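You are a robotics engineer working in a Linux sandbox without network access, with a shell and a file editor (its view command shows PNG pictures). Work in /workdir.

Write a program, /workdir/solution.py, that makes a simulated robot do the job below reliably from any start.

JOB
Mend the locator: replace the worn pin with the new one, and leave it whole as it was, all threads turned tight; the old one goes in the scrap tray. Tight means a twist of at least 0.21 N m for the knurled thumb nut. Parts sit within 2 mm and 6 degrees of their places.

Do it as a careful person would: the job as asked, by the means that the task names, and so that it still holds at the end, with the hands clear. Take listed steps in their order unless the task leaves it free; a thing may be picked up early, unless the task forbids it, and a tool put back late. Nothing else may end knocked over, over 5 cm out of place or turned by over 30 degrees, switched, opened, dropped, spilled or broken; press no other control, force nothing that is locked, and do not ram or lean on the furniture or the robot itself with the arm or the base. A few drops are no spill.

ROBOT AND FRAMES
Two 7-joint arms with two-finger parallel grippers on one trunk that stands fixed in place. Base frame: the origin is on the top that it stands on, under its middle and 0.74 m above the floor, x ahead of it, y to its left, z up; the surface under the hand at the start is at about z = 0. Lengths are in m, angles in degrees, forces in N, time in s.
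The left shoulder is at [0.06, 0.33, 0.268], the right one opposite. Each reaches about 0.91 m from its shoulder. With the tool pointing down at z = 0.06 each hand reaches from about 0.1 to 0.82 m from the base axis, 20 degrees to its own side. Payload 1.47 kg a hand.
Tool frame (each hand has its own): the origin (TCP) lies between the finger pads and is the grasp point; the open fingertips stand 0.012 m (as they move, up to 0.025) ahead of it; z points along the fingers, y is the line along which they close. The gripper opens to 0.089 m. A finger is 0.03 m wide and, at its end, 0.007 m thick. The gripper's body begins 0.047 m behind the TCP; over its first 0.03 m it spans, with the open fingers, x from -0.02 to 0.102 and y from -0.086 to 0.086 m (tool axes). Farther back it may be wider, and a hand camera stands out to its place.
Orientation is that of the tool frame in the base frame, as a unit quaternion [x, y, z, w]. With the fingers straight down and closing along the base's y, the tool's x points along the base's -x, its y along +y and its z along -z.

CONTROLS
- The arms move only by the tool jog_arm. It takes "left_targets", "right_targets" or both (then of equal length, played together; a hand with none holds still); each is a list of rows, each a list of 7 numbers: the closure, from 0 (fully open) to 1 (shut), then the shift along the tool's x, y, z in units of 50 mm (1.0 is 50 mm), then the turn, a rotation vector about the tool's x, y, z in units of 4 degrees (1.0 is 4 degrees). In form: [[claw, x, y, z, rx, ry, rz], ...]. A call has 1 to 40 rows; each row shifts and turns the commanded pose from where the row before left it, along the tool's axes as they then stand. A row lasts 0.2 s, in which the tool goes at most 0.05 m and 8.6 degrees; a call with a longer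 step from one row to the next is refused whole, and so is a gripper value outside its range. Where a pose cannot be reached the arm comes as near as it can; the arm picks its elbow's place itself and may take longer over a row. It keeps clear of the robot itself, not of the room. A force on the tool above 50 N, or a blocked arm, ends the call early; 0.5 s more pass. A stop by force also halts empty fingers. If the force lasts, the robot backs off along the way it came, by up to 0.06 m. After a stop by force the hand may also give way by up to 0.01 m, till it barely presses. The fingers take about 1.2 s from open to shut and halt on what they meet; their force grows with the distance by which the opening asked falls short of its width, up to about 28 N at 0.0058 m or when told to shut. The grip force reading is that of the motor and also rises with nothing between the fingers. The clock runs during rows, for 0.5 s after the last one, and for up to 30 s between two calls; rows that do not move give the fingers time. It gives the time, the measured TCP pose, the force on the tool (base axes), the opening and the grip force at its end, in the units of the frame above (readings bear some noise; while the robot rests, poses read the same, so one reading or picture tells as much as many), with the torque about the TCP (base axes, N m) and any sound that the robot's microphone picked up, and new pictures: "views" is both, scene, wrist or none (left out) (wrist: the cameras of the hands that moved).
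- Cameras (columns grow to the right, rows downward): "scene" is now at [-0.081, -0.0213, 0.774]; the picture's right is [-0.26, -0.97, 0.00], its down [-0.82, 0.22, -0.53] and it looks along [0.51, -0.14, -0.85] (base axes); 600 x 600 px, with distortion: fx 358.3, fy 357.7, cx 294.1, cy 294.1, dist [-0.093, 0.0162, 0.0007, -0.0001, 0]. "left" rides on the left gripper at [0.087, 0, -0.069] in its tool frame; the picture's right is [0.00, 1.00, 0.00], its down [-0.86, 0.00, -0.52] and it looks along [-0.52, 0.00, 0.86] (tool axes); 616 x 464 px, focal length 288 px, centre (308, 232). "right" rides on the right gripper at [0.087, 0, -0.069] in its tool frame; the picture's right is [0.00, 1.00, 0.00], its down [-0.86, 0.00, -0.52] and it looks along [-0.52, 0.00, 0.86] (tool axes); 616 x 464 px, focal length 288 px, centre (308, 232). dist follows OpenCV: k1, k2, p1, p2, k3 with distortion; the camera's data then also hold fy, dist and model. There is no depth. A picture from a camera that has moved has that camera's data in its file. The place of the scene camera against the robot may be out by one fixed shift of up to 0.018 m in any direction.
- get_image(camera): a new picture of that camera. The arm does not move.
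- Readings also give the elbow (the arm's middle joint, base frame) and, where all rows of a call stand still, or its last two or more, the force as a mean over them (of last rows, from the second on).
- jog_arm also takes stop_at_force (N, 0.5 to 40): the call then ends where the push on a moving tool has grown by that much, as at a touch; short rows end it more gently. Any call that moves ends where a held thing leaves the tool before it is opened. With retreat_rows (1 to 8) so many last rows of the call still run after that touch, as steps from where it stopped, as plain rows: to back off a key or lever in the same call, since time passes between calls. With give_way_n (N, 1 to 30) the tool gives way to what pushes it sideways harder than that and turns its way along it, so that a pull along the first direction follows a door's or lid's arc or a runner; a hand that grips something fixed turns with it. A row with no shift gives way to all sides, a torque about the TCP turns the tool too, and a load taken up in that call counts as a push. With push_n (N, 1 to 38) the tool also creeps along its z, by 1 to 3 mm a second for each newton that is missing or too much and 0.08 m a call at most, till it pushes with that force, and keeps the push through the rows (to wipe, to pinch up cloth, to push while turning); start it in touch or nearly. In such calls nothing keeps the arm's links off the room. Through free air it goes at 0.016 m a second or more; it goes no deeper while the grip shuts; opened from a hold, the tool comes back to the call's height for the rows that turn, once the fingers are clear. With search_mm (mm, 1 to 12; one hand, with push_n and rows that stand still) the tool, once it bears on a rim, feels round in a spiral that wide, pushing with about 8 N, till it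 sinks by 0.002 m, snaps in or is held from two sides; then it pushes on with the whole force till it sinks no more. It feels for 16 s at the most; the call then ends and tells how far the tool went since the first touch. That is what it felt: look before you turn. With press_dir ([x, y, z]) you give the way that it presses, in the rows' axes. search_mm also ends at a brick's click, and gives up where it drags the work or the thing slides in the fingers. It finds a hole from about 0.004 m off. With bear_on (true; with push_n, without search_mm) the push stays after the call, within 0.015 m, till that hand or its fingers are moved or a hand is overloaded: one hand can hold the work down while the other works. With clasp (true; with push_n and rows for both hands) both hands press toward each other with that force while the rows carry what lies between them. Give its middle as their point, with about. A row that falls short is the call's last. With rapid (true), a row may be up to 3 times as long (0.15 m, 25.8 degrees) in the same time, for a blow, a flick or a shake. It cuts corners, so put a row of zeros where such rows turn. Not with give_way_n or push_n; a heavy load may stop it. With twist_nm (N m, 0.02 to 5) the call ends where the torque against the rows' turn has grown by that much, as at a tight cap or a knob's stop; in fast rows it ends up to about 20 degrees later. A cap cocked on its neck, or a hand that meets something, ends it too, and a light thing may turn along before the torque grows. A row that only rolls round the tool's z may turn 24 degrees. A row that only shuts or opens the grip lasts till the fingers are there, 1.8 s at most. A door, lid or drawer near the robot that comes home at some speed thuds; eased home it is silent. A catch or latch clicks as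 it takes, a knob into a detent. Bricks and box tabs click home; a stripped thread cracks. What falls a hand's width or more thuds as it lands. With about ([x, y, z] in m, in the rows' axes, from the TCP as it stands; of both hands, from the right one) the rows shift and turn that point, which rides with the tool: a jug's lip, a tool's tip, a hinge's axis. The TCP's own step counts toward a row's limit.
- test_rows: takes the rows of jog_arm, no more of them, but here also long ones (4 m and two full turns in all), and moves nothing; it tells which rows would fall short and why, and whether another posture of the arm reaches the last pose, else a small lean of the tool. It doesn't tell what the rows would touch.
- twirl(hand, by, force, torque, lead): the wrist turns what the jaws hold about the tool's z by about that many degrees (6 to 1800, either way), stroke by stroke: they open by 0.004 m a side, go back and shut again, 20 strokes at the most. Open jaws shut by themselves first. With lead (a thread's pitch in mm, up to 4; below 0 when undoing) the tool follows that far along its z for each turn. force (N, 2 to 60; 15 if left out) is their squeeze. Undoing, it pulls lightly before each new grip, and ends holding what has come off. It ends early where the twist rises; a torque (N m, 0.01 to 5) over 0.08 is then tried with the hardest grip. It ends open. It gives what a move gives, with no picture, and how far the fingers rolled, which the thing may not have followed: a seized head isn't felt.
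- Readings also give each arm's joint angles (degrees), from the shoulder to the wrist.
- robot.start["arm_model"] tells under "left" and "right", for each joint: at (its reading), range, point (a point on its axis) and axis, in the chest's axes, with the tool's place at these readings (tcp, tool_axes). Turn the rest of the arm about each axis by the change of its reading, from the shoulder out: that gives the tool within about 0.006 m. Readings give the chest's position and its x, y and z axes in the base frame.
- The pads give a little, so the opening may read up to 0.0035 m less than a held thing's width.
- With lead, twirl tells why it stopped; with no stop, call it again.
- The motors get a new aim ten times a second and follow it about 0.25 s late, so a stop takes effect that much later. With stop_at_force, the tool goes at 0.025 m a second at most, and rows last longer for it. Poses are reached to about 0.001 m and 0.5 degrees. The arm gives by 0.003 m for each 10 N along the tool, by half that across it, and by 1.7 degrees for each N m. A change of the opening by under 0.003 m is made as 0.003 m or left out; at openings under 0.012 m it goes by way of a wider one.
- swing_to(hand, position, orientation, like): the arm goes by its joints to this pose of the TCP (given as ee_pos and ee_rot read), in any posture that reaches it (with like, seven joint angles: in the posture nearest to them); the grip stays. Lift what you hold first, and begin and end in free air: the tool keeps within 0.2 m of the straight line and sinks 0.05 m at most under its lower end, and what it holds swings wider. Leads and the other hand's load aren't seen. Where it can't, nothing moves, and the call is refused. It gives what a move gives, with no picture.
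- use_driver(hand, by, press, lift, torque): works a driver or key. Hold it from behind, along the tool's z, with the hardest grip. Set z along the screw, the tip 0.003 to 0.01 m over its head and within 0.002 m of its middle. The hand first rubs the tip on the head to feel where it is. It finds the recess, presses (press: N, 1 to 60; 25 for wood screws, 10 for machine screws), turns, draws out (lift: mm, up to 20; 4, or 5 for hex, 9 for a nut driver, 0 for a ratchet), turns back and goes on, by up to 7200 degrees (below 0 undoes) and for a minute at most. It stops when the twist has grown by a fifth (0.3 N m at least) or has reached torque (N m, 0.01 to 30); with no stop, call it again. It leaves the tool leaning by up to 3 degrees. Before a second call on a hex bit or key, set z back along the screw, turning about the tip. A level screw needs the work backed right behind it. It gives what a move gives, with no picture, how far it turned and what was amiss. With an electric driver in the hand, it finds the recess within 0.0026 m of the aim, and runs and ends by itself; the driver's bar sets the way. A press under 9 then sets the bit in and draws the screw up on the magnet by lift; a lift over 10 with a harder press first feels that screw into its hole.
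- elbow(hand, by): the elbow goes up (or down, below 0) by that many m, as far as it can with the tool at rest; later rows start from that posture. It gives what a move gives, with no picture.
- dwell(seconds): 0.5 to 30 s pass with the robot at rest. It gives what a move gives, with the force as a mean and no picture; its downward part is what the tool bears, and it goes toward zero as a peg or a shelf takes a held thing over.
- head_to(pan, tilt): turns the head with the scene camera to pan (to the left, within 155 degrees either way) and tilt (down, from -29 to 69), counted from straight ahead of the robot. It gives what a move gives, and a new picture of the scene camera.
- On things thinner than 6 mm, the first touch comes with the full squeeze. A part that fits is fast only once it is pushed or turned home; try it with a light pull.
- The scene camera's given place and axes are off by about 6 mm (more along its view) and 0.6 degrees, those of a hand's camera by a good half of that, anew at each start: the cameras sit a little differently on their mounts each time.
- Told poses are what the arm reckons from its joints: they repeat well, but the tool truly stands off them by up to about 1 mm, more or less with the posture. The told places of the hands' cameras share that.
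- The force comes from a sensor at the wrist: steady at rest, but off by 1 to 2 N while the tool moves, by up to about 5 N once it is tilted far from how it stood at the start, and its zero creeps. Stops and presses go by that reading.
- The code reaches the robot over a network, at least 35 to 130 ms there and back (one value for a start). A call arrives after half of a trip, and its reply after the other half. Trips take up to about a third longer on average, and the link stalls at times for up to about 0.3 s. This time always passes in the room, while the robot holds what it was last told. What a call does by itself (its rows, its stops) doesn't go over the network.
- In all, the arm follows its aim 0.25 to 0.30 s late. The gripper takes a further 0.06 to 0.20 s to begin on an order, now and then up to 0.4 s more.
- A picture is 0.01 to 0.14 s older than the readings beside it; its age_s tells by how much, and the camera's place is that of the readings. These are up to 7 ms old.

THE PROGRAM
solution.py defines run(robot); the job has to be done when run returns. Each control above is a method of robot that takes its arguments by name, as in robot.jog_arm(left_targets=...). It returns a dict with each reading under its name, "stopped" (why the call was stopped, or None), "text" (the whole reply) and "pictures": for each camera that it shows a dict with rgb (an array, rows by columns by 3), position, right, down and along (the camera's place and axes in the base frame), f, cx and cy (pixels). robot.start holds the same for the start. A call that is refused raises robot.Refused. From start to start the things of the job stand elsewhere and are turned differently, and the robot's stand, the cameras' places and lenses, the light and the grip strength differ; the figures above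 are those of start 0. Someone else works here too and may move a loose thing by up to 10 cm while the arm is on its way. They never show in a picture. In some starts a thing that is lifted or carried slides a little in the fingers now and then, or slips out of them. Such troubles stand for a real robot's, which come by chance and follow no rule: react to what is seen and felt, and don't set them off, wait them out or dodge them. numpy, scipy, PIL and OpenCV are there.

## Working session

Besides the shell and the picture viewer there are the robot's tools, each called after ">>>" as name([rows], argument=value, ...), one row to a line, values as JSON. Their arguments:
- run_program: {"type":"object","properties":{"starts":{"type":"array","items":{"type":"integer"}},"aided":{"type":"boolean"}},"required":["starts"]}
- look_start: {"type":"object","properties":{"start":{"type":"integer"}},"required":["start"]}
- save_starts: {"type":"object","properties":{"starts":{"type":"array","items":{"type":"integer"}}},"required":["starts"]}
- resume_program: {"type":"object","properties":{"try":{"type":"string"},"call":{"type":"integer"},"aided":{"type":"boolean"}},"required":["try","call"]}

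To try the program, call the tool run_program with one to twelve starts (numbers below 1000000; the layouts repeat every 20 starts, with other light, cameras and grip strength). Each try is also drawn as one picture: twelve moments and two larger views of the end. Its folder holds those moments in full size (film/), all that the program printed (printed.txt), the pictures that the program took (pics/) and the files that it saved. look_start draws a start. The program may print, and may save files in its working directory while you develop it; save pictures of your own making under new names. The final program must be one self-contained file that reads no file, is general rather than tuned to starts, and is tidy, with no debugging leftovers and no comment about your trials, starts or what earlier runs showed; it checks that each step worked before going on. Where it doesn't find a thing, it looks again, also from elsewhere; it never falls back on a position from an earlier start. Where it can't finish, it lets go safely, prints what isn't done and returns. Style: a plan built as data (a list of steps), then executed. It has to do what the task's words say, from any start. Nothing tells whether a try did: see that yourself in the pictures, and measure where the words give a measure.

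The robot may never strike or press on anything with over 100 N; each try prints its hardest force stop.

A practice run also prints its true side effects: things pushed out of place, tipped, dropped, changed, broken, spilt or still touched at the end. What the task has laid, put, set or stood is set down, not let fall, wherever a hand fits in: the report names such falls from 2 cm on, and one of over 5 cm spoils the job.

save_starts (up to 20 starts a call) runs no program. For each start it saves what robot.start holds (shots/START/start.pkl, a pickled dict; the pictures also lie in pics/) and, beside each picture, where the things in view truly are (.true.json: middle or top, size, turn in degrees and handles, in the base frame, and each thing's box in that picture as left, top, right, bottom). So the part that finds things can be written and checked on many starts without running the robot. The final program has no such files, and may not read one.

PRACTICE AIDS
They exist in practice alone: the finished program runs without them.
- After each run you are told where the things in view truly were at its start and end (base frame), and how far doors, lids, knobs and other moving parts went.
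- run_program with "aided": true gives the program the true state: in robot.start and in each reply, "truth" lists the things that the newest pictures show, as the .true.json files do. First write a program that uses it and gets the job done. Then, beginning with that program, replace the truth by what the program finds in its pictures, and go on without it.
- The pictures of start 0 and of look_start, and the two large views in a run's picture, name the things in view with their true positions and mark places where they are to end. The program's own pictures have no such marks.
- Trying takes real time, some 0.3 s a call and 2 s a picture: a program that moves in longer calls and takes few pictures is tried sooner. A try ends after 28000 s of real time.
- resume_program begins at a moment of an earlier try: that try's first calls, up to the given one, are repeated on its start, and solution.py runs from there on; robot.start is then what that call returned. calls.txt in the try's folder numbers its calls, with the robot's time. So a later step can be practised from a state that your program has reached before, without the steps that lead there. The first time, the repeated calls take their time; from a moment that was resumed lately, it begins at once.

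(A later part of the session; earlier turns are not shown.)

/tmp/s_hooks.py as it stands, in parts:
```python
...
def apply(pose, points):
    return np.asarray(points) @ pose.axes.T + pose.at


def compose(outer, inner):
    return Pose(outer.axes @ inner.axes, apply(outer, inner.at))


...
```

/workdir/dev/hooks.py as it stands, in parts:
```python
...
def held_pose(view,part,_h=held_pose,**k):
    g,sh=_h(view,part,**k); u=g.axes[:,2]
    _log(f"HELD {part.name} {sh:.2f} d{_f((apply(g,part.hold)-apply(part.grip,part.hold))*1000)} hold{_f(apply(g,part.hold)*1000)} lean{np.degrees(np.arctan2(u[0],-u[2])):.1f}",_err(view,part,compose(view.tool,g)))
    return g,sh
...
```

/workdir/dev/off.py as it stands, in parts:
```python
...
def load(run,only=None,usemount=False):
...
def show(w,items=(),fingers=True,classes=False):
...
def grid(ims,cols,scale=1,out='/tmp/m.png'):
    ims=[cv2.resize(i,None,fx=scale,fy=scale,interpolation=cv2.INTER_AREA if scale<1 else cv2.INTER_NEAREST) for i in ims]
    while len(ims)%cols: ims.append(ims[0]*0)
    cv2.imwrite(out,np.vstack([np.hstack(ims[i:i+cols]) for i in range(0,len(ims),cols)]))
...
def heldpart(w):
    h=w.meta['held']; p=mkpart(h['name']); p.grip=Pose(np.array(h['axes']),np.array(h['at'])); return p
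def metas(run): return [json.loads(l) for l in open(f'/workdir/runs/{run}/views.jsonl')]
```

```bash
cd /workdir; grep -E "HELD|CONFIRM" runs/019_start104/moves.txt | awk 'NR<5 || (NR>15 && NR<24)' | cut -c1-140; cat > /tmp/t1.py <<'EOF'
exec(open('/workdir/dev/off.py').read())
ms=metas('019_start104'); n=[m['n'] for m in ms if m['held'] and m['held']['name']=='rest block'][0]
V=load('019_start104',[n-1,n,n+1],True); ims=[]
for k in (n,n+1):
    w=V[k]; q=heldpart(w); it=[(q.shape,compose(w.tool,q.grip))]
    g,sh=held_pose(w,q,fresh=True); print(apply(g,q.hold)*1000,sh)
    for c in (False,True):
        im=show(w,it,classes=c)[140:440,200:420]
        ims.append(im if c else (im.astype(float)*2).clip(0,255).astype(np.uint8))
grid(ims,4,1.7)
EOF
python /tmp/t1.py
```

```text
[482] CONFIRM keeper plate True ov0.94 sh0.99 d(0.0 0.5 0.0) (482.8 -492.3 0.0) yaw89.4 up(0.00 0.00 1.00) ERR(0.8 0.7 0.0) yaw-0.6 ttilt0
[490] HELD keeper plate 0.84 d(-0.1 0.0 -0.2) hold(-0.5 0.0 18.8) lean-0.1 ERR(1.3 0.7 -0.2) yaw-0.5 ttilt0
[495] HELD keeper plate 0.80 d(0.0 0.0 -0.3) hold(-0.5 0.0 18.5) lean-0.4 ERR(-0.6 0.8 0.1) yaw-0.2 ttilt0
[507] HELD keeper plate 0.80 d(-0.0 0.0 0.0) hold(-0.6 0.0 18.5) lean-0.6 ERR(-0.4 0.9 0.3) yaw-0.2 ttilt1
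[738] HELD keeper plate 0.84 d(0.0 0.0 0.0) hold(-0.5 0.0 17.8) lean-3.4 ERR(-0.4 1.1 0.5) yaw-0.3 ttilt1
[754] CONFIRM rest block True ov0.81 sh0.65 d(-0.2 0.8 0.0) (269.0 -569.5 0.0) yaw89.3 up(-0.00 0.00 1.00) ERR(1.0 2.5 0.0) yaw-0.7 ttilt0
[762] HELD rest block 0.51 d(-0.0 0.0 1.2) hold(0.6 0.0 20.1) lean1.3 ERR(0.7 2.9 -1.4) yaw-0.1 ttilt0
[768] HELD rest block 0.51 d(-0.0 0.0 0.0) hold(0.6 0.0 20.1) lean1.3 ERR(-0.4 2.6 -0.3) yaw-0.5 ttilt1
[778] HELD rest block 0.48 d(0.0 0.0 -1.3) hold(0.6 0.0 18.8) lean0.4 ERR(0.1 2.9 1.3) yaw-0.0 ttilt0
[785] HELD rest block 0.54 d(-0.0 0.0 0.1) hold(0.6 0.0 18.9) lean0.2 ERR(-0.4 3.1 1.2) yaw-0.5 ttilt0
[793] HELD rest block 0.50 d(-0.0 0.0 0.1) hold(0.6 0.0 19.0) lean-0.1 ERR(0.5 2.5 0.7) yaw-0.4 ttilt0
[800] HELD rest block 0.46 d(-0.0 0.0 -0.3) hold(0.5 0.0 18.7) lean-0.3 ERR(-0.2 1.9 1.1) yaw-0.4 ttilt1
[ 0.23  0.   18.89] 0.5048543689320388
[ 0.47  0.   20.12] 0.5436893203883495
```

View /tmp/m.png

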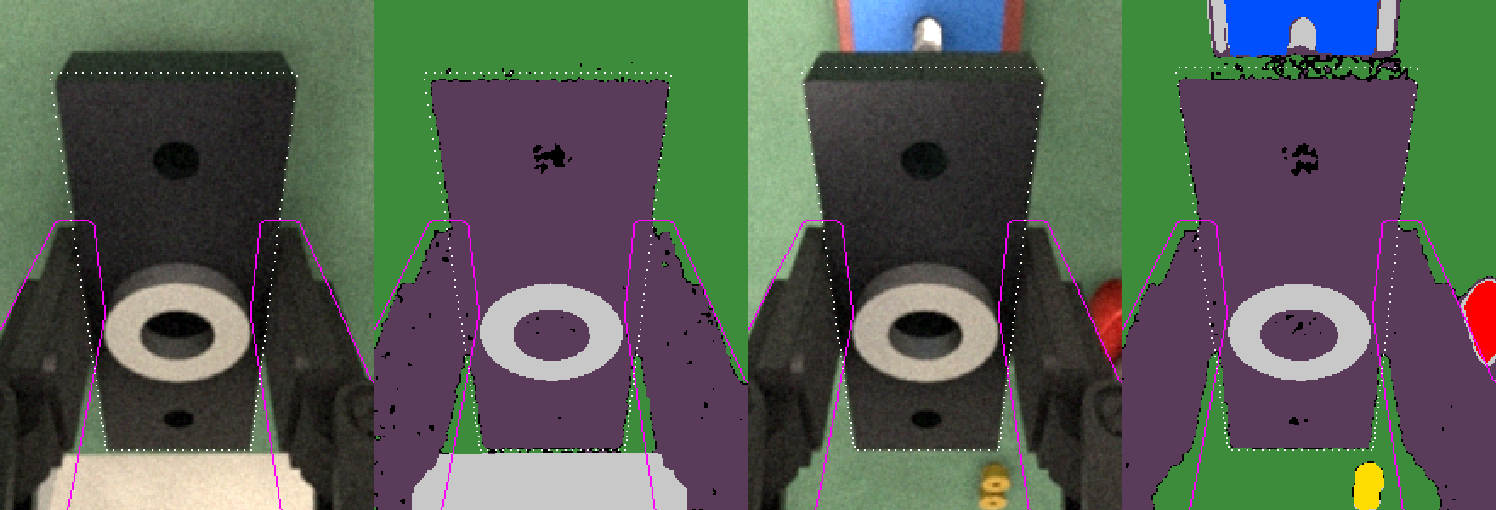

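```bash
cd /workdir/dev; wc -l *.py; cat build.sh; cat p0_head.py p1_shapes.py
```

```text
   11 e1.py
   22 e2.py
   35 e3.py
   40 e4.py
   33 e5.py
   39 e6.py
   33 e7.py
   16 e8.py
  102 hooks.py
   70 lib.py
    8 mont.py
   40 off.py
   57 p0_head.py
   67 p1_shapes.py
  289 p1_vision.py
  197 p2_hand.py
   51 p3_chart.py
  676 p4_job.py
   47 p5_plan.py
    4 rep.py
 1837 total
#!/bin/bash
# build.sh [final]: final = without hooks
cd /workdir
if [ "$1" = final ]; then cat dev/p[0-9]_*.py > solution.py; else cat dev/p[0-9]_*.py dev/hooks.py $1 > solution.py; fi
python -c "import solution" && rm -rf __pycache__ && wc -l solution.py
"""Mend the locator: swap its worn pin for the new one and screw it together again.

Lengths are in metres, angles in degrees, forces in newtons. A hand's attitude is a roll about the
vertical and then a tilt about the line along which the fingers close (above 0: camera side up).
"""
from collections import namedtuple
from itertools import product

import cv2
import numpy as np
from scipy import ndimage
from scipy.optimize import approx_fprime, least_squares
from scipy.spatial.transform import Rotation

UP = np.array([0.0, 0.0, 1.0])


class Trouble(Exception):
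    """Something did not go as it should; the step may be tried again."""


# ---------------------------------------------------------------- geometry

Pose = namedtuple("Pose", "axes at")


def turn(axis, degrees):
    return Rotation.from_euler(axis, degrees, degrees=True).as_matrix()


def apply(pose, points):
    return np.asarray(points) @ pose.axes.T + pose.at


def compose(outer, inner):
    return Pose(outer.axes @ inner.axes, apply(outer, inner.at))


def invert(pose):
    return Pose(pose.axes.T, -pose.axes.T @ pose.at)


def heading(vector):
    return np.degrees(np.arctan2(vector[1], vector[0]))


def wrap(angle, period=360.0):
    return (angle + period / 2) % period - period / 2


def attitude(roll, tilt=0.0):
    return turn("y", 180) @ turn("z", roll) @ turn("y", tilt)


def at_height(point, z):
    return np.array([point[0], point[1], z])



# ---------------------------------------------------------------- the things of the job

# A shape is a colour and convex pieces, in a frame with its origin under the middle and x along its length.
Shape = namedtuple("Shape", "colour pieces")


def box(length, width, bottom, top):
    return np.array(list(product((-length / 2, length / 2), (-width / 2, width / 2), (bottom, top))))


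def drum(*rings):
    """A round piece from rings (radius, height)."""
    around = np.linspace(0, 2 * np.pi, 24, endpoint=False)
    return np.array([(r * np.cos(a), r * np.sin(a), z) for r, z in rings for a in around])


def placed(x, y, z, yaw=0.0):
    return Pose(turn("z", yaw), np.array([x, y, z], float))


STUD, STUD_TOP, POST_TOP, PIN_TOP = 0.042, 0.142, 0.104, 0.169
PITCH, THREAD_START = 0.00125, 0.1396
TRAY_FLOOR, HOLDER_FLOOR = 0.004, 0.008
PIN_LEAN = 93.3   # of a pin that lies on its collar and its body

NUT = Shape("brass", [drum((0.014, 0.006), (0.014, 0.018)), drum((0.008, 0), (0.008, 0.006))])
PLATE = Shape("blue", [box(0.124, 0.050, 0, 0.012)])
BLOCK = Shape("grey", [box(0.116, 0.042, 0, 0.016), drum((0.0155, 0.016), (0.0155, 0.022))])
PIN_PIECES = [drum((0.008, 0.025), (0.008, 0.075), (0.006, 0.084), (0.003, 0.090)),
              drum((0.011, 0.020), (0.011, 0.025)), drum((0.006, 0), (0.006, 0.020))]
NEW_PIN, WORN_PIN = Shape("brass", PIN_PIECES), Shape("dark", PIN_PIECES)
TRAY = Shape("red", [np.r_[box(0.150, 0.108, 0.03, 0.035), box(0.138, 0.120, 0.03, 0.035), box(0.138, 0.108, 0, 0)]])
TRAY_INSIDE = box(0.132, 0.102, 0, TRAY_FLOOR)
HOLDER = drum((0.032, 0), (0.032, 0.028))
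FIXTURE = [box(0.150, 0.100, 0, 0.014), box(0.112, 0.070, 0, 0.030), box(0.110, 0.034, 0, POST_TOP)] + [
    drum((0.004, POST_TOP), (0.004, STUD_TOP)) + [x, 0, 0] for x in (-STUD, STUD)]
ROBOT = [drum((0.055, 0), (0.055, 0.6)), box(0.15, 0.07, 0, 0.16)] + [
    drum((0.07, 0), (0.07, 0.36)) + [0.06, y, 0] for y in (-0.33, 0.33)]

NUT_SEATS = [placed(-STUD, 0, 0.132), placed(STUD, 0, 0.132)]
BLOCK_SEAT, PLATE_SEAT, PIN_SEAT = placed(0, 0, 0.116), placed(0, 0, POST_TOP), placed(0, 0, 0.079)
NUT_PAIR = Shape("brass", [apply(seat, NUT.pieces[0]) for seat in NUT_SEATS])


class Part:
    """A loose part: jaws `width` apart hold it at `hold` over its foot, their tips `depth` beyond that.

    `pose` is where it was last seen or left. While `hand` holds it, `grip` is its pose in the tool frame.
    """

    def __init__(self, name, shape, seat, width, hold, depth):
        self.name, self.shape, self.seat = name, shape, seat
        self.width, self.hold, self.depth = width, np.array([0, 0, hold]), depth
        self.corners = np.concatenate(shape.pieces)
        self.is_bar, self.is_pin, self.is_nut = width > 0.04, shape.pieces is PIN_PIECES, shape is NUT
        self.pose = self.hand = self.grip = None
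        self.seated, self.lost, self.bad_grasps = True, False, []

    def rests(self, level):
        """The poses in which it can come to rest on a level, but for their place; upright ones first."""
        leans = (0, PIN_LEAN) if self.is_pin else (0, 90) if self.shape is PLATE else (0, 180, 90)
        for lean in leans:
            for yaw in range(0, 360 if lean % 180 else 180 if self.is_bar else 1, 12):
                axes = turn("z", yaw) @ turn("y", lean)
                yield Pose(axes, UP * (level - (self.corners @ axes.T)[:, 2].min()))
```

```bash
cd /workdir/dev; cat p1_vision.py
```

```text
# ---------------------------------------------------------------- seeing

Edges = namedtuple("Edges", "points normals found weights tried")
Match = namedtuple("Match", "score pose")


class Camera:
    """A hand's camera. `mount` corrects its told place: a turn and a shift in the camera's own axes."""

    def __init__(self):
        pitch = turn("y", -31.15)
        self.nominal = Pose(pitch @ turn("z", 90), np.array([0.0867, 0.0, -0.069]))
        self.mount = np.zeros(6)
        self.table = None

    @property
    def on_tool(self):
        turned = Rotation.from_rotvec(self.mount[:3], degrees=True).as_matrix()
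        return compose(self.nominal, Pose(turned, self.mount[3:]))


def table_colour(rgb):
    """The mean colour of the commonest tint in a picture that shows mostly table."""
    pixels = rgb[::4, ::4].reshape(-1, 3)
    pixels = pixels[pixels[:, 1] > 0.6 * np.median(pixels[:, 1])]
    tint = np.log(pixels[:, [0, 2]] / pixels[:, [1]])
    greenest = np.argsort(tint.sum(axis=1))[:len(tint) // 3]
    near = np.linalg.norm(tint - np.median(tint[greenest], axis=0), axis=1) < 0.09
    return np.median(pixels[near], axis=0)


def coloured(shape, pose):
    """The pieces of a shape that show its colour. The block's sides mirror the table, so it is its upper face."""
    if shape is not BLOCK:
        return shape.pieces
    return [shape.pieces[0][np.argsort(apply(pose, shape.pieces[0])[:, 2])[4:]]]


class View:
    """A picture from a hand, sorted into colours by their tint against the green table."""

    def __init__(self, camera, picture, tcp, opening):
        self.camera, self.focal = camera, picture["f"]
        self.centre = np.array([picture["cx"], picture["cy"]]) - 0.5
        axes = np.column_stack([picture["right"], picture["down"], picture["along"]])
        self.tool = Pose(Rotation.from_matrix(axes @ camera.nominal.axes.T).as_matrix(), tcp)
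        self.rgb = picture["rgb"].astype(np.float32)
        smooth = cv2.GaussianBlur(self.rgb, (0, 0), 1.0) + 6
        if camera.table is None:
            camera.table = table_colour(smooth)
        red, green, blue = np.moveaxis(np.log(smooth / camera.table), -1, 0)
        red, blue = red - green, blue - green
        self.masks = {"green": (red + blue < 0.2) & (blue > -0.17) & (blue - red < 0.25) & (green > -1.2),
                      "brass": (blue < -0.22) & (red > 0.12) & (red < 0.85),
                      "blue": blue - red > 0.33,
                      "red": (red > 0.95) & (blue > -0.35)}
        self.masks["dark"] = ~np.any(list(self.masks.values()), axis=0) & (red < 0.55) & (green < 0.05)
        self.masks["grey"] = self.masks["dark"] & (red + blue > 0.25)
        self.masks["red"] = ndimage.binary_fill_holes(self.masks["red"])
        self.hidden = self.silhouette(finger_pieces(opening), self.tool, 3)

    @property
    def eye(self):
        return compose(self.tool, self.camera.on_tool)

    def project(self, points):
        local = apply(invert(self.eye), points)
        return self.centre + self.focal * local[..., :2] / np.maximum(local[..., 2:], 0.005)

    def on_level(self, pixel, z):
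        """The point at height z that is seen at this pixel; None if the ray hardly sinks."""
        eye = self.eye
        ray = eye.axes @ np.r_[(pixel - self.centre) / self.focal, 1]
        return eye.at + ray * (z - eye.at[2]) / ray[2] if ray[2] < -0.25 * np.linalg.norm(ray) else None

    def at(self, mask, pixels, outside=False):
        column, row = np.moveaxis(np.round(pixels).astype(int), -1, 0)
        inside = (row >= 0) & (row < mask.shape[0]) & (column >= 0) & (column < mask.shape[1])
        return np.where(inside, mask[row.clip(0, mask.shape[0] - 1), column.clip(0, mask.shape[1] - 1)], outside)

    def silhouette(self, pieces, pose, margin=0):
        return draw([self.project(apply(pose, piece)) for piece in pieces], self.rgb.shape[:2], margin)

    def outline(self, shape, pose):
        """Points along the shape's outline, in its own frame, and their outward normals in the picture."""
        points, normals = [], []
        for piece in coloured(shape, pose):
            pixels = self.project(apply(pose, piece))
            hull = cv2.convexHull(pixels.astype(np.float32), returnPoints=False).ravel()
            sides = pixels[np.roll(hull, -1)] - pixels[hull]
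            lengths = np.linalg.norm(sides, axis=1) + 1e-9
            stations = np.arange(1, lengths.sum(), max(2.5, lengths.sum() / 150))
            side = np.searchsorted(lengths.cumsum(), stations)
            share = (1 - (lengths.cumsum()[side] - stations) / lengths[side])[:, None]
            points.append(piece[hull[side]] * (1 - share) + piece[np.roll(hull, -1)[side]] * share)
            normals.append(sides[side, ::-1] * [1, -1] / lengths[side, None])
        points, normals = np.concatenate(points), np.concatenate(normals)
        outer = ~self.at(self.silhouette(coloured(shape, pose), pose), self.project(apply(pose, points)) + 2 * normals)
        return points[outer], normals[outer]

    def edges(self, shape, pose, covers, reach):
        """For each visible point of the outline, the nearest place where the shape's colour ends."""
        hidden = self.hidden
        for other, its_pose in covers:
            hidden = hidden | self.silhouette(other.pieces, its_pose, 2)
        points, normals = self.outline(shape, pose)
        pixels = self.project(apply(pose, points))
        seen = ~self.at(hidden, pixels, True) & ~self.at(hidden, pixels + 2 * normals, True)
        points, normals, pixels = points[seen], normals[seen], pixels[seen]
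        steps = np.arange(-reach - 2, reach + 2.1)
        across = pixels[:, None] + steps[:, None] * normals[:, None]
        own, clear = self.at(self.masks[shape.colour], across), ~self.at(hidden, across, True)
        ends = own[:, :-3] & own[:, 1:-2] & ~own[:, 2:-1] & ~own[:, 3:] & clear[:, 2:-1]
        offsets = np.where(ends, steps[1:-2] + 0.5, np.inf)
        offset = offsets[np.arange(len(offsets)), np.abs(offsets).argmin(axis=1)]
        met = np.isfinite(offset)
        points, normals, found = points[met], normals[met], pixels[met] + offset[met, None] * normals[met]
        contrast = np.ones(len(found))
        for _ in range(2):
            across = found[:, None] + np.linspace(-2.5, 2.5, 11)[:, None] * normals[:, None]
            profile = np.stack([ndimage.map_coordinates(self.rgb[..., k], across.T[::-1], order=1, mode="nearest").T
                                for k in range(3)], axis=-1)
            inner, outer = profile[:, :2].mean(axis=1), profile[:, -2:].mean(axis=1)
            contrast = np.linalg.norm(inner - outer, axis=1) + 1e-6
            share = np.einsum("nkc,nc->nk", profile - outer[:, None], inner - outer) / contrast[:, None] ** 2
            found = found + np.clip(5.5 * (share.mean(axis=1) - 0.5), -1, 1)[:, None] * normals
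        return Edges(points, normals, found, np.minimum(contrast / 30, 1), int(seen.sum()))

    def share_of(self, colour, shape, pose):
        """The share of this colour where the shape would be seen."""
        body = self.silhouette(coloured(shape, pose), pose) & ~self.hidden
        return self.masks[colour][body].sum() / max(body.sum(), 1)

    def overlap(self, shape, pose):
        """From 0 to 1: how well the shape's colour fills the shape there, and no more than that."""
        pieces = coloured(shape, pose)
        rim = self.silhouette(pieces, pose, 6) & ~self.silhouette(pieces, pose) & ~self.hidden
        spill = self.masks[shape.colour][rim].sum() / max(rim.sum(), 1)
        return self.share_of(shape.colour, shape, pose) * (1 - spill / 2)

    def spot(self, shape, rests):
        """Rough matches of the shape to the patches of its colour, best first. A rest is a pose whose place is open."""
        own = self.masks[shape.colour] & ~self.hidden
        own = cv2.morphologyEx(own.astype(np.uint8), cv2.MORPH_OPEN, np.ones((3, 3), np.uint8))
        count, _, stats, middles = cv2.connectedComponentsWithStats(own)
        pad, corners, matches = 250, np.concatenate(shape.pieces), []
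        votes = np.pad(np.where(self.hidden, 0, own * 2.0 - 1), pad).astype(np.float32)
        for k, rest in product(np.argsort(-stats[1:, 4])[:25] + 1, rests):
            middle = apply(rest, corners).mean(axis=0)
            point = self.on_level(middles[k], middle[2])
            if point is None:
                continue
            pose = Pose(rest.axes, rest.at + point - middle)
            hulls = [self.project(apply(pose, piece)) for piece in coloured(shape, pose)]
            origin = np.floor(np.concatenate(hulls).min(axis=0)).astype(int) - 6
            size = np.ceil(np.concatenate(hulls).max(axis=0)).astype(int) + 6 - origin
            slack = int(max(size.max() * 0.4, stats[k, 2:4].max() * 0.5))
            low, high = np.maximum(origin + pad - slack, 0), origin + pad + size + slack
            window = votes[low[1]:high[1], low[0]:high[0]]
            if size.max() > 450 or window.shape[0] < size[1] or window.shape[1] < size[0]:
                continue
            body = draw([hull - origin for hull in hulls], size[::-1])
            if not 0.15 * body.sum() < stats[k, 4] < 8 * body.sum():
                continue
            rim = draw([hull - origin for hull in hulls], size[::-1], 5) & ~draw([h - origin for h in hulls], size[::-1], 1)
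            pattern = (body / body.sum() - 0.6 * rim / rim.sum()).astype(np.float32) / 1.6
            _, score, _, best = cv2.minMaxLoc(cv2.matchTemplate(window, pattern, cv2.TM_CCORR))
            moved = self.on_level(middles[k] + low + best - pad - origin, middle[2])
            if moved is not None:
                matches.append(Match(score, Pose(rest.axes, rest.at + moved - middle)))
        return sorted(matches, key=lambda match: -match.score)


def draw(hulls, size, margin=0):
    mask = np.zeros(tuple(size), np.uint8)
    for pixels in hulls:
        cv2.fillConvexPoly(mask, cv2.convexHull((np.clip(pixels, -4000, 4000) * 16).astype(np.int32)), 1, shift=4)
    return cv2.dilate(mask, cv2.getStructuringElement(cv2.MORPH_ELLIPSE, (2 * margin + 1,) * 2)) > 0


def fit(scene, spread, reaches=(10, 5, 3, 2)):
    """Fits parameters, expected at 0 +- spread, so that outlines meet the edges in the pictures.

    scene(parameters) lists (view, shape, pose, covers). Gives the parameters and the share of outline that fits.
    """
    spread = np.array(spread, float)

    def misses(scaled, edges):
        return [np.sum(edge.normals * (view.project(apply(pose, edge.points)) - edge.found), axis=1)
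                for (view, _, pose, _), edge in zip(scene(scaled * spread), edges)]

    scaled = np.zeros(len(spread))
    for reach in reaches:
        edges = [view.edges(*seen, reach) for view, *seen in scene(scaled * spread)]
        weights = np.concatenate([edge.weights * np.sqrt(20 / max(edge.tried, 60)) for edge in edges])

        def cost(trial):
            miss = np.concatenate(misses(trial, edges))
            return np.r_[trial, weights * miss / np.sqrt(1 + (3 * miss / reach) ** 2) ** 0.75]

        scaled = least_squares(cost, scaled, max_nfev=15, jac=lambda trial: approx_fprime(trial, cost, 1e-4)).x
    fitting = np.abs(np.concatenate(misses(scaled, edges))) < 1.2
    return scaled * spread, fitting.sum() / max(sum(edge.tried for edge in edges), 20)


def nudged(pose, change, pivot=(0, 0, 0)):
    """The pose shifted by change[:3] and turned by change[3:] about a point of its own, in the outer axes."""
    axes = Rotation.from_rotvec(change[3:], degrees=True).as_matrix() @ pose.axes
    return Pose(axes, apply(pose, pivot) + change[:3] - axes @ pivot)


def assembled(view, locator):
    """The scene of the whole locator, for fit."""
    pin, block = (WORN_PIN, compose(locator, PIN_SEAT)), (BLOCK, compose(locator, BLOCK_SEAT))
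    nuts = [(NUT, compose(locator, seat)) for seat in NUT_SEATS]
    return [(view, *nut, [pin]) for nut in nuts] + [(view, PLATE, compose(locator, PLATE_SEAT), [pin, block] + nuts)]


def calibrate(views, rough):
    """Fits the locator's pose and the camera's mount together to one hand's views of it."""
    def scene(change):
        views[0].camera.mount = change[3:]
        return [seen for view in views for seen in assembled(view, slid(rough, change))]

    change, share = fit(scene, [0.01, 0.01, 3] + [0.5] * 3 + [0.003] * 3, (24, 12, 6, 3, 2))
    scene(change)
    return Match(share, slid(rough, change))


def slid(pose, change):
    """The pose shifted by change[:2] on its level and turned by change[2] about the vertical."""
    return Pose(turn("z", change[2]) @ pose.axes, pose.at + [change[0], change[1], 0])


def laid(part, pose, level):
    """The pose in which a part comes to rest on a level when it is let go in this one."""
    lean = np.degrees(np.arccos(np.clip(pose.axes[2, 2], -1, 1)))
    wanted = min((0, PIN_LEAN) if part.is_pin else (0, 90, 180), key=lambda rest: abs(rest - lean))
    about = np.cross(UP, pose.axes[:, 2]) + [1e-9, 0, 0]
    pose = nudged(pose, np.r_[0, 0, 0, about / np.linalg.norm(about) * (wanted - lean)], part.hold)
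    return Pose(pose.axes, pose.at + UP * (level - apply(pose, part.corners)[:, 2].min()))


def held_pose(view, part, fresh=False):
    """Where a held part lies in the tool frame, and the share of its outline that bears this out.

    A part that has just been gripped is still at its height, but may have been pushed aside. Later it slides down.
    """
    down = -view.tool.axes[2] * [1, 0, 1]
    aside = np.cross(down, [0, 1, 0])
    slides = [nudged(part.grip, np.r_[down * slide, 0, 0, 0]) for slide in np.arange(-0.004, 0.025, 0.002)]
    start = part.grip if fresh else max(slides, key=lambda grip: view.overlap(part.shape, compose(view.tool, grip)))

    def moved(change):
        return nudged(start, np.r_[down * change[0] + aside * change[1], 0, change[2], 0], part.hold)

    spread = [0.0002, 0.001, 0.3] if fresh else [0.004, 0.0002, 2 if part.is_bar else 0.5]
    change, share = fit(lambda change: [(view, part.shape, compose(view.tool, moved(change)), [])], spread, (6, 3, 2))
    return moved(change), share


def seated_rise(view, part, seat, others):
    """How far a part stands over its seat, and the share of its outline that bears this out."""
    shape = Shape(part.shape.colour, PIN_PIECES[:1]) if part.is_pin else part.shape
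    covers = [(other, pose) for other, pose in others if pose.at[2] > seat.at[2] or other.pieces is PIN_PIECES]
    change, share = fit(lambda change: [(view, shape, nudged(seat, [*change, 0, 0, 0]), covers)],
                        [0.0004, 0.0004, 0.005], (8, 4, 2))
    return change[2], share


def measure(views, part, point, levels):
    """The pose near a point that best explains several views of a part; None if none shows it."""
    best = None
    for level in levels:
        leans = {}
        for view in views:
            for match in view.spot(part.shape, list(part.rests(level))):
                lean = round(match.pose.axes[2, 2])
                near = np.linalg.norm((apply(match.pose, part.corners).mean(axis=0) - point)[:2]) < 0.05
                if near and match.score > leans.get(lean, Match(0.4, None)).score:
                    leans[lean] = match
        for _, rough in leans.values():
            change, share = fit(lambda change: [(view, part.shape, slid(rough, change), []) for view in views],
                                [0.005, 0.005, 8], (12, 6, 3, 2))
            if not best or share > best.score:
                best = Match(share, slid(rough, change))
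    return best
```

```bash
cd /workdir/dev; cat p2_hand.py p3_chart.py
```

```text
# ---------------------------------------------------------------- hands

FULL_OPENING = 0.0888
Stance = namedtuple("Stance", "at roll tilt")


def pose_of(stance):
    return Pose(attitude(stance.roll, stance.tilt), np.asarray(stance.at, float))


def raised(stance, by):
    return stance._replace(at=stance.at + by * UP)


def fingertip(opening):
    """How far the fingertips stand ahead of the TCP."""
    return np.interp(opening, [0.0, 0.022, 0.036, 0.049, 0.062, 0.089],
                     [0.0246, 0.0254, 0.0246, 0.0232, 0.0208, 0.0122])


def finger_pieces(opening):
    """The two fingers and their links, as pieces of eight corners in the tool frame."""
    tip, inner = fingertip(opening), opening / 2
    blade = [(x, inner + y, tip + z) for x in (-0.015, 0.015)
             for y, z in ((0, 0), (0.007, 0), (0, -0.05), (0.012, -0.05))]
    link = [(x, y, z) for x in (-0.02, 0.02) for y, z in
            ((inner + 0.002, tip - 0.045), (inner + 0.028, tip - 0.045), (0.02, -0.07), (inner + 0.04, -0.07))]
    return [np.array(piece) * [1, side, 1] for piece in (blade, link) for side in (1, -1)]


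def filled(piece, spacing):
    """Points all through a piece of eight corners."""
    points = piece.reshape(2, 2, 2, 3)
    for axis in range(3):
        first, last = np.split(points, 2, axis)
        shares = np.linspace(0, 1, 2 + int(np.linalg.norm(last - first, axis=-1).max() / spacing))
        points = np.concatenate([first + share * (last - first) for share in shares], axis)
    return points.reshape(-1, 3)


GRIPPER_BODY = np.concatenate([filled(piece, 0.012) for piece in (
    box(0.054, 0.186, -0.09, -0.045), box(0.09, 0.08, -0.12, -0.043) + [0.063, 0, 0], box(0.1, 0.12, -0.25, -0.078))])


def gripper_cloud(*openings):
    fingers = [filled(piece, 0.006) for opening in openings for piece in finger_pieces(opening)]
    return np.concatenate(fingers + [GRIPPER_BODY])


class Hand:
    """One arm with its gripper and camera. `aim` is the pose that the arm was last told to hold."""

    def __init__(self, robot, name):
        self.robot, self.name, self.reply = robot, name, robot.start
        self.side = 1 if name == "right" else -1
        self.shoulder = np.array(robot.start["arm_model"][name]["point"][0][:2])
        self.camera, self.locator, self.part, self.parked = Camera(), None, None, False
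        self.closure = max(0.0, 1 - self.opening / FULL_OPENING)
        self.roll = self.roll_at(self.pose.at, self.reading("joint angles")[6])
        self.adopt_pose()

    def reading(self, what):
        return np.array(self.reply[f"{self.name}_{what}"])

    @property
    def pose(self):
        return Pose(Rotation.from_quat(self.reading("ee_rot")).as_matrix(), self.reading("ee_pos"))

    @property
    def stance(self):
        return Stance(self.aim.at, self.roll, self.tilt)

    @property
    def opening(self):
        return float(self.reading("grip_width"))

    def adopt_pose(self):
        self.aim = self.pose
        self.roll += wrap(90 - heading(self.aim.axes[:, 1]) - self.roll)
        self.tilt = np.degrees(np.arctan2(self.aim.axes[2, 0], -self.aim.axes[2, 2]))

    def reach(self, point):
        return np.linalg.norm(np.asarray(point)[..., :2] - self.shoulder, axis=-1)

    def roll_at(self, point, wrist):
        """The roll at which the last joint reads about `wrist` with the tool over this point."""
        return self.side * (wrist + 180) - heading(point[:2] - self.shoulder)

    def rolls_like(self, roll, point, period):
        """The rolls that equal this one within the period and that the wrist can take, easiest first."""
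        middle, easy = self.roll_at(point, 0), self.roll_at(point, -70)
        rolls = np.arange(middle - 155 + (roll - middle + 155) % period, middle + 155, period)
        return sorted(rolls, key=lambda candidate: abs(candidate - easy))

    def rows(self, stances, step, swing):
        """Rows from the aim through the stances, each of at most `step` and `swing`."""
        rows, last, start = [], self.aim, np.hstack(self.stance)
        for end in map(np.hstack, stances):
            span = end - start
            count = int(np.ceil(max(np.linalg.norm(span[:3]) / step, np.linalg.norm(span[3:]) / swing, 0.5)))
            for state in np.linspace(start, end, count + 1)[1:]:
                pose = Pose(attitude(*state[3:]), state[:3])
                change = compose(invert(last), pose)
                twist = Rotation.from_matrix(change.axes).as_rotvec(degrees=True)
                rows.append([float(v) for v in (self.closure, *change.at / 0.05, *twist / 4)])
                last = pose
            start = end
        return rows

    def can_follow(self, stances):
        try:
            reply = self.robot.test_rows(**{f"{self.name}_targets": self.rows(stances, 0.15, 45)})
        except self.robot.Refused:
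            return False
        return "every row is in reach" in reply["text"]

    def jog(self, rows, **options):
        """Plays rows; tells why they were stopped, if they were."""
        for k in range(0, len(rows), 40):
            self.reply = self.robot.jog_arm(**{f"{self.name}_targets": rows[k:k + 40]}, **options)
            if self.reply["stopped"]:
                self.adopt_pose()
                if "left the tool" in self.reply["stopped"]:
                    raise Trouble(f"the {self.name} hand lost what it held")
                return self.reply["stopped"]
        return None

    def follow(self, stances, step, **options):
        stopped = self.jog(self.rows(stances, step, 7.5), **options)
        if not stopped:
            self.aim, self.roll, self.tilt = pose_of(stances[-1]), stances[-1].roll, stances[-1].tilt
        return stopped

    def glide(self, *stances, step=0.036):
        """A move through free air."""
        stopped = self.follow(stances, step)
        if stopped:
            raise Trouble(f"the {self.name} arm was stopped ({stopped})")
        if np.linalg.norm(self.pose.at - self.aim.at) > 0.012:
            self.adopt_pose()
            raise Trouble(f"the {self.name} arm fell short of its aim")

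    def settle(self, stance, within=0.0005):
        """Comes down to a stance in small steps, correcting on the way what the arm's friction leaves over."""
        rise = float(np.clip(self.aim.at[2] - stance.at[2], 0, 0.006))
        for _ in range(5):
            self.glide(raised(stance, rise), step=0.02)
            lean = Rotation.from_matrix(self.aim.axes.T @ self.pose.axes).as_rotvec(degrees=True)
            miss = self.pose.at - self.aim.at
            good = np.abs(miss).max() <= within and np.abs(lean).max() <= 800 * within
            if good and rise == 0:
                break
            if not good:
                self.aim = compose(self.aim, Pose(Rotation.from_rotvec(0.7 * lean, degrees=True).as_matrix(),
                                                  0.7 * miss @ self.aim.axes))
            rise = 0 if good else max(rise - 0.003, 0)
        else:
            self.glide(stance)

    def feel(self, rise, force, step=0.004):
        """Moves slowly straight up or down; True if it met something on the way."""
        return bool(self.follow([raised(self.stance, rise)], step, stop_at_force=force))

    def find_middle(self):
        """Feels both ways for the ends of the play that the held thing has, and goes to the middle of it."""
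        middle = np.hstack(self.stance)
        for axis, probe in ((3, 1.6), (0, 0.002), (1, 0.002), (3, 1.4)):
            ends = []
            for side in (probe, -probe):
                state = middle + side * np.eye(5)[axis]
                self.glide(Stance(state[:3], *state[3:]))
                ends.append(np.r_[self.pose.at, self.roll + wrap(90 - heading(self.pose.axes[:, 1]) - self.roll)][axis])
            middle[axis] = np.mean(ends)
        middle = Stance(middle[:3], *middle[3:])
        self.settle(middle, 0.0003)

    def twist(self, degrees, sink=0.0, **options):
        """Rolls about the tool's own axis while sinking along it; tells why it was stopped, if it was."""
        count = max(1, int(np.ceil(abs(degrees) / 22)))
        row = [float(v) for v in (self.closure, 0, 0, sink / count / 0.05, 0, 0, degrees / count / 4)]
        roll, self.roll = self.roll, self.roll + degrees / 2
        stopped = self.jog([row] * count, **options)
        if not stopped:
            self.aim, self.roll = compose(self.aim, placed(0, 0, sink, degrees)), roll + degrees
        return stopped

    def open_to(self, opening):
        closure = float(np.clip(1 - opening / FULL_OPENING, 0, 1))
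        if closure != self.closure:
            self.closure = closure
            self.jog([[closure, 0, 0, 0, 0, 0, 0]])

    def look(self):
        picture = self.robot.get_image(camera=self.name)["pictures"][self.name]
        return View(self.camera, picture, self.pose.at, self.opening)


# ---------------------------------------------------------------- the chart of the bench

class Chart:
    """Heights over the bench. Space counts as free where a picture has shown the table through it."""

    CORNER, CELL, SIZE = np.array([-0.15, -0.75]), 0.005, (200, 300)
    LEVELS = np.arange(0, 0.27, 0.02)

    def __init__(self):
        self.cells = self.CORNER + (np.moveaxis(np.indices(self.SIZE), 0, -1) + 0.5) * self.CELL
        coarse = self.cells[::2, ::2] + self.CELL / 2
        self.voxels = np.stack([np.dstack([coarse, np.full(coarse.shape[:2], z)]) for z in self.LEVELS])
        self.clear()

    def clear(self):
        self.unseen = np.ones(self.voxels.shape[:3], bool)

    def carve(self, view):
        table = cv2.morphologyEx(view.masks["green"].astype(np.uint8), cv2.MORPH_CLOSE, np.ones((3, 3), np.uint8))
        table = cv2.erode(table, cv2.getStructuringElement(cv2.MORPH_ELLIPSE, (13, 13))) > 0
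        self.unseen[self.unseen] = ~view.at(table, view.project(self.voxels[self.unseen]))

    def beside_table(self):
        """The cells behind the table's near edge and beyond its sides."""
        beside = np.zeros(self.SIZE, bool)
        rows, columns = np.nonzero(~self.unseen[0])
        if len(rows):
            beside[:2 * rows.min() + 4] = beside[:, :2 * columns.min() + 6] = beside[:, 2 * columns.max() - 4:] = True
        return beside

    def carved_heights(self):
        """How high unseen space reaches. Only what could stand on the table counts; beside it is a low ledge."""
        heights, solid = np.where(self.unseen[0], 0.02, 0.0), self.unseen[0] & ~self.beside_table()[::2, ::2]
        for z, unseen in zip(self.LEVELS, self.unseen):
            solid = unseen & ndimage.binary_dilation(solid)
            heights[solid] = z + 0.02
        return np.kron(heights, np.ones((2, 2)))

    def footprint(self, points, margin=0.0):
        return draw([(points[:, 1::-1] - self.CORNER[::-1]) / self.CELL - 0.5], self.SIZE, round(margin / self.CELL))

    def lookup(self, heights, points):
        index = np.clip(((points[..., :2] - self.CORNER) / self.CELL).astype(int), 0, np.array(self.SIZE) - 1)
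        return heights[index[..., 0], index[..., 1]]

    def headroom(self, heights, cloud, stance):
        """The least height of the tool's points over what is under them."""
        points = apply(pose_of(stance), cloud)
        return np.min(points[:, 2] - self.lookup(heights, points))
```

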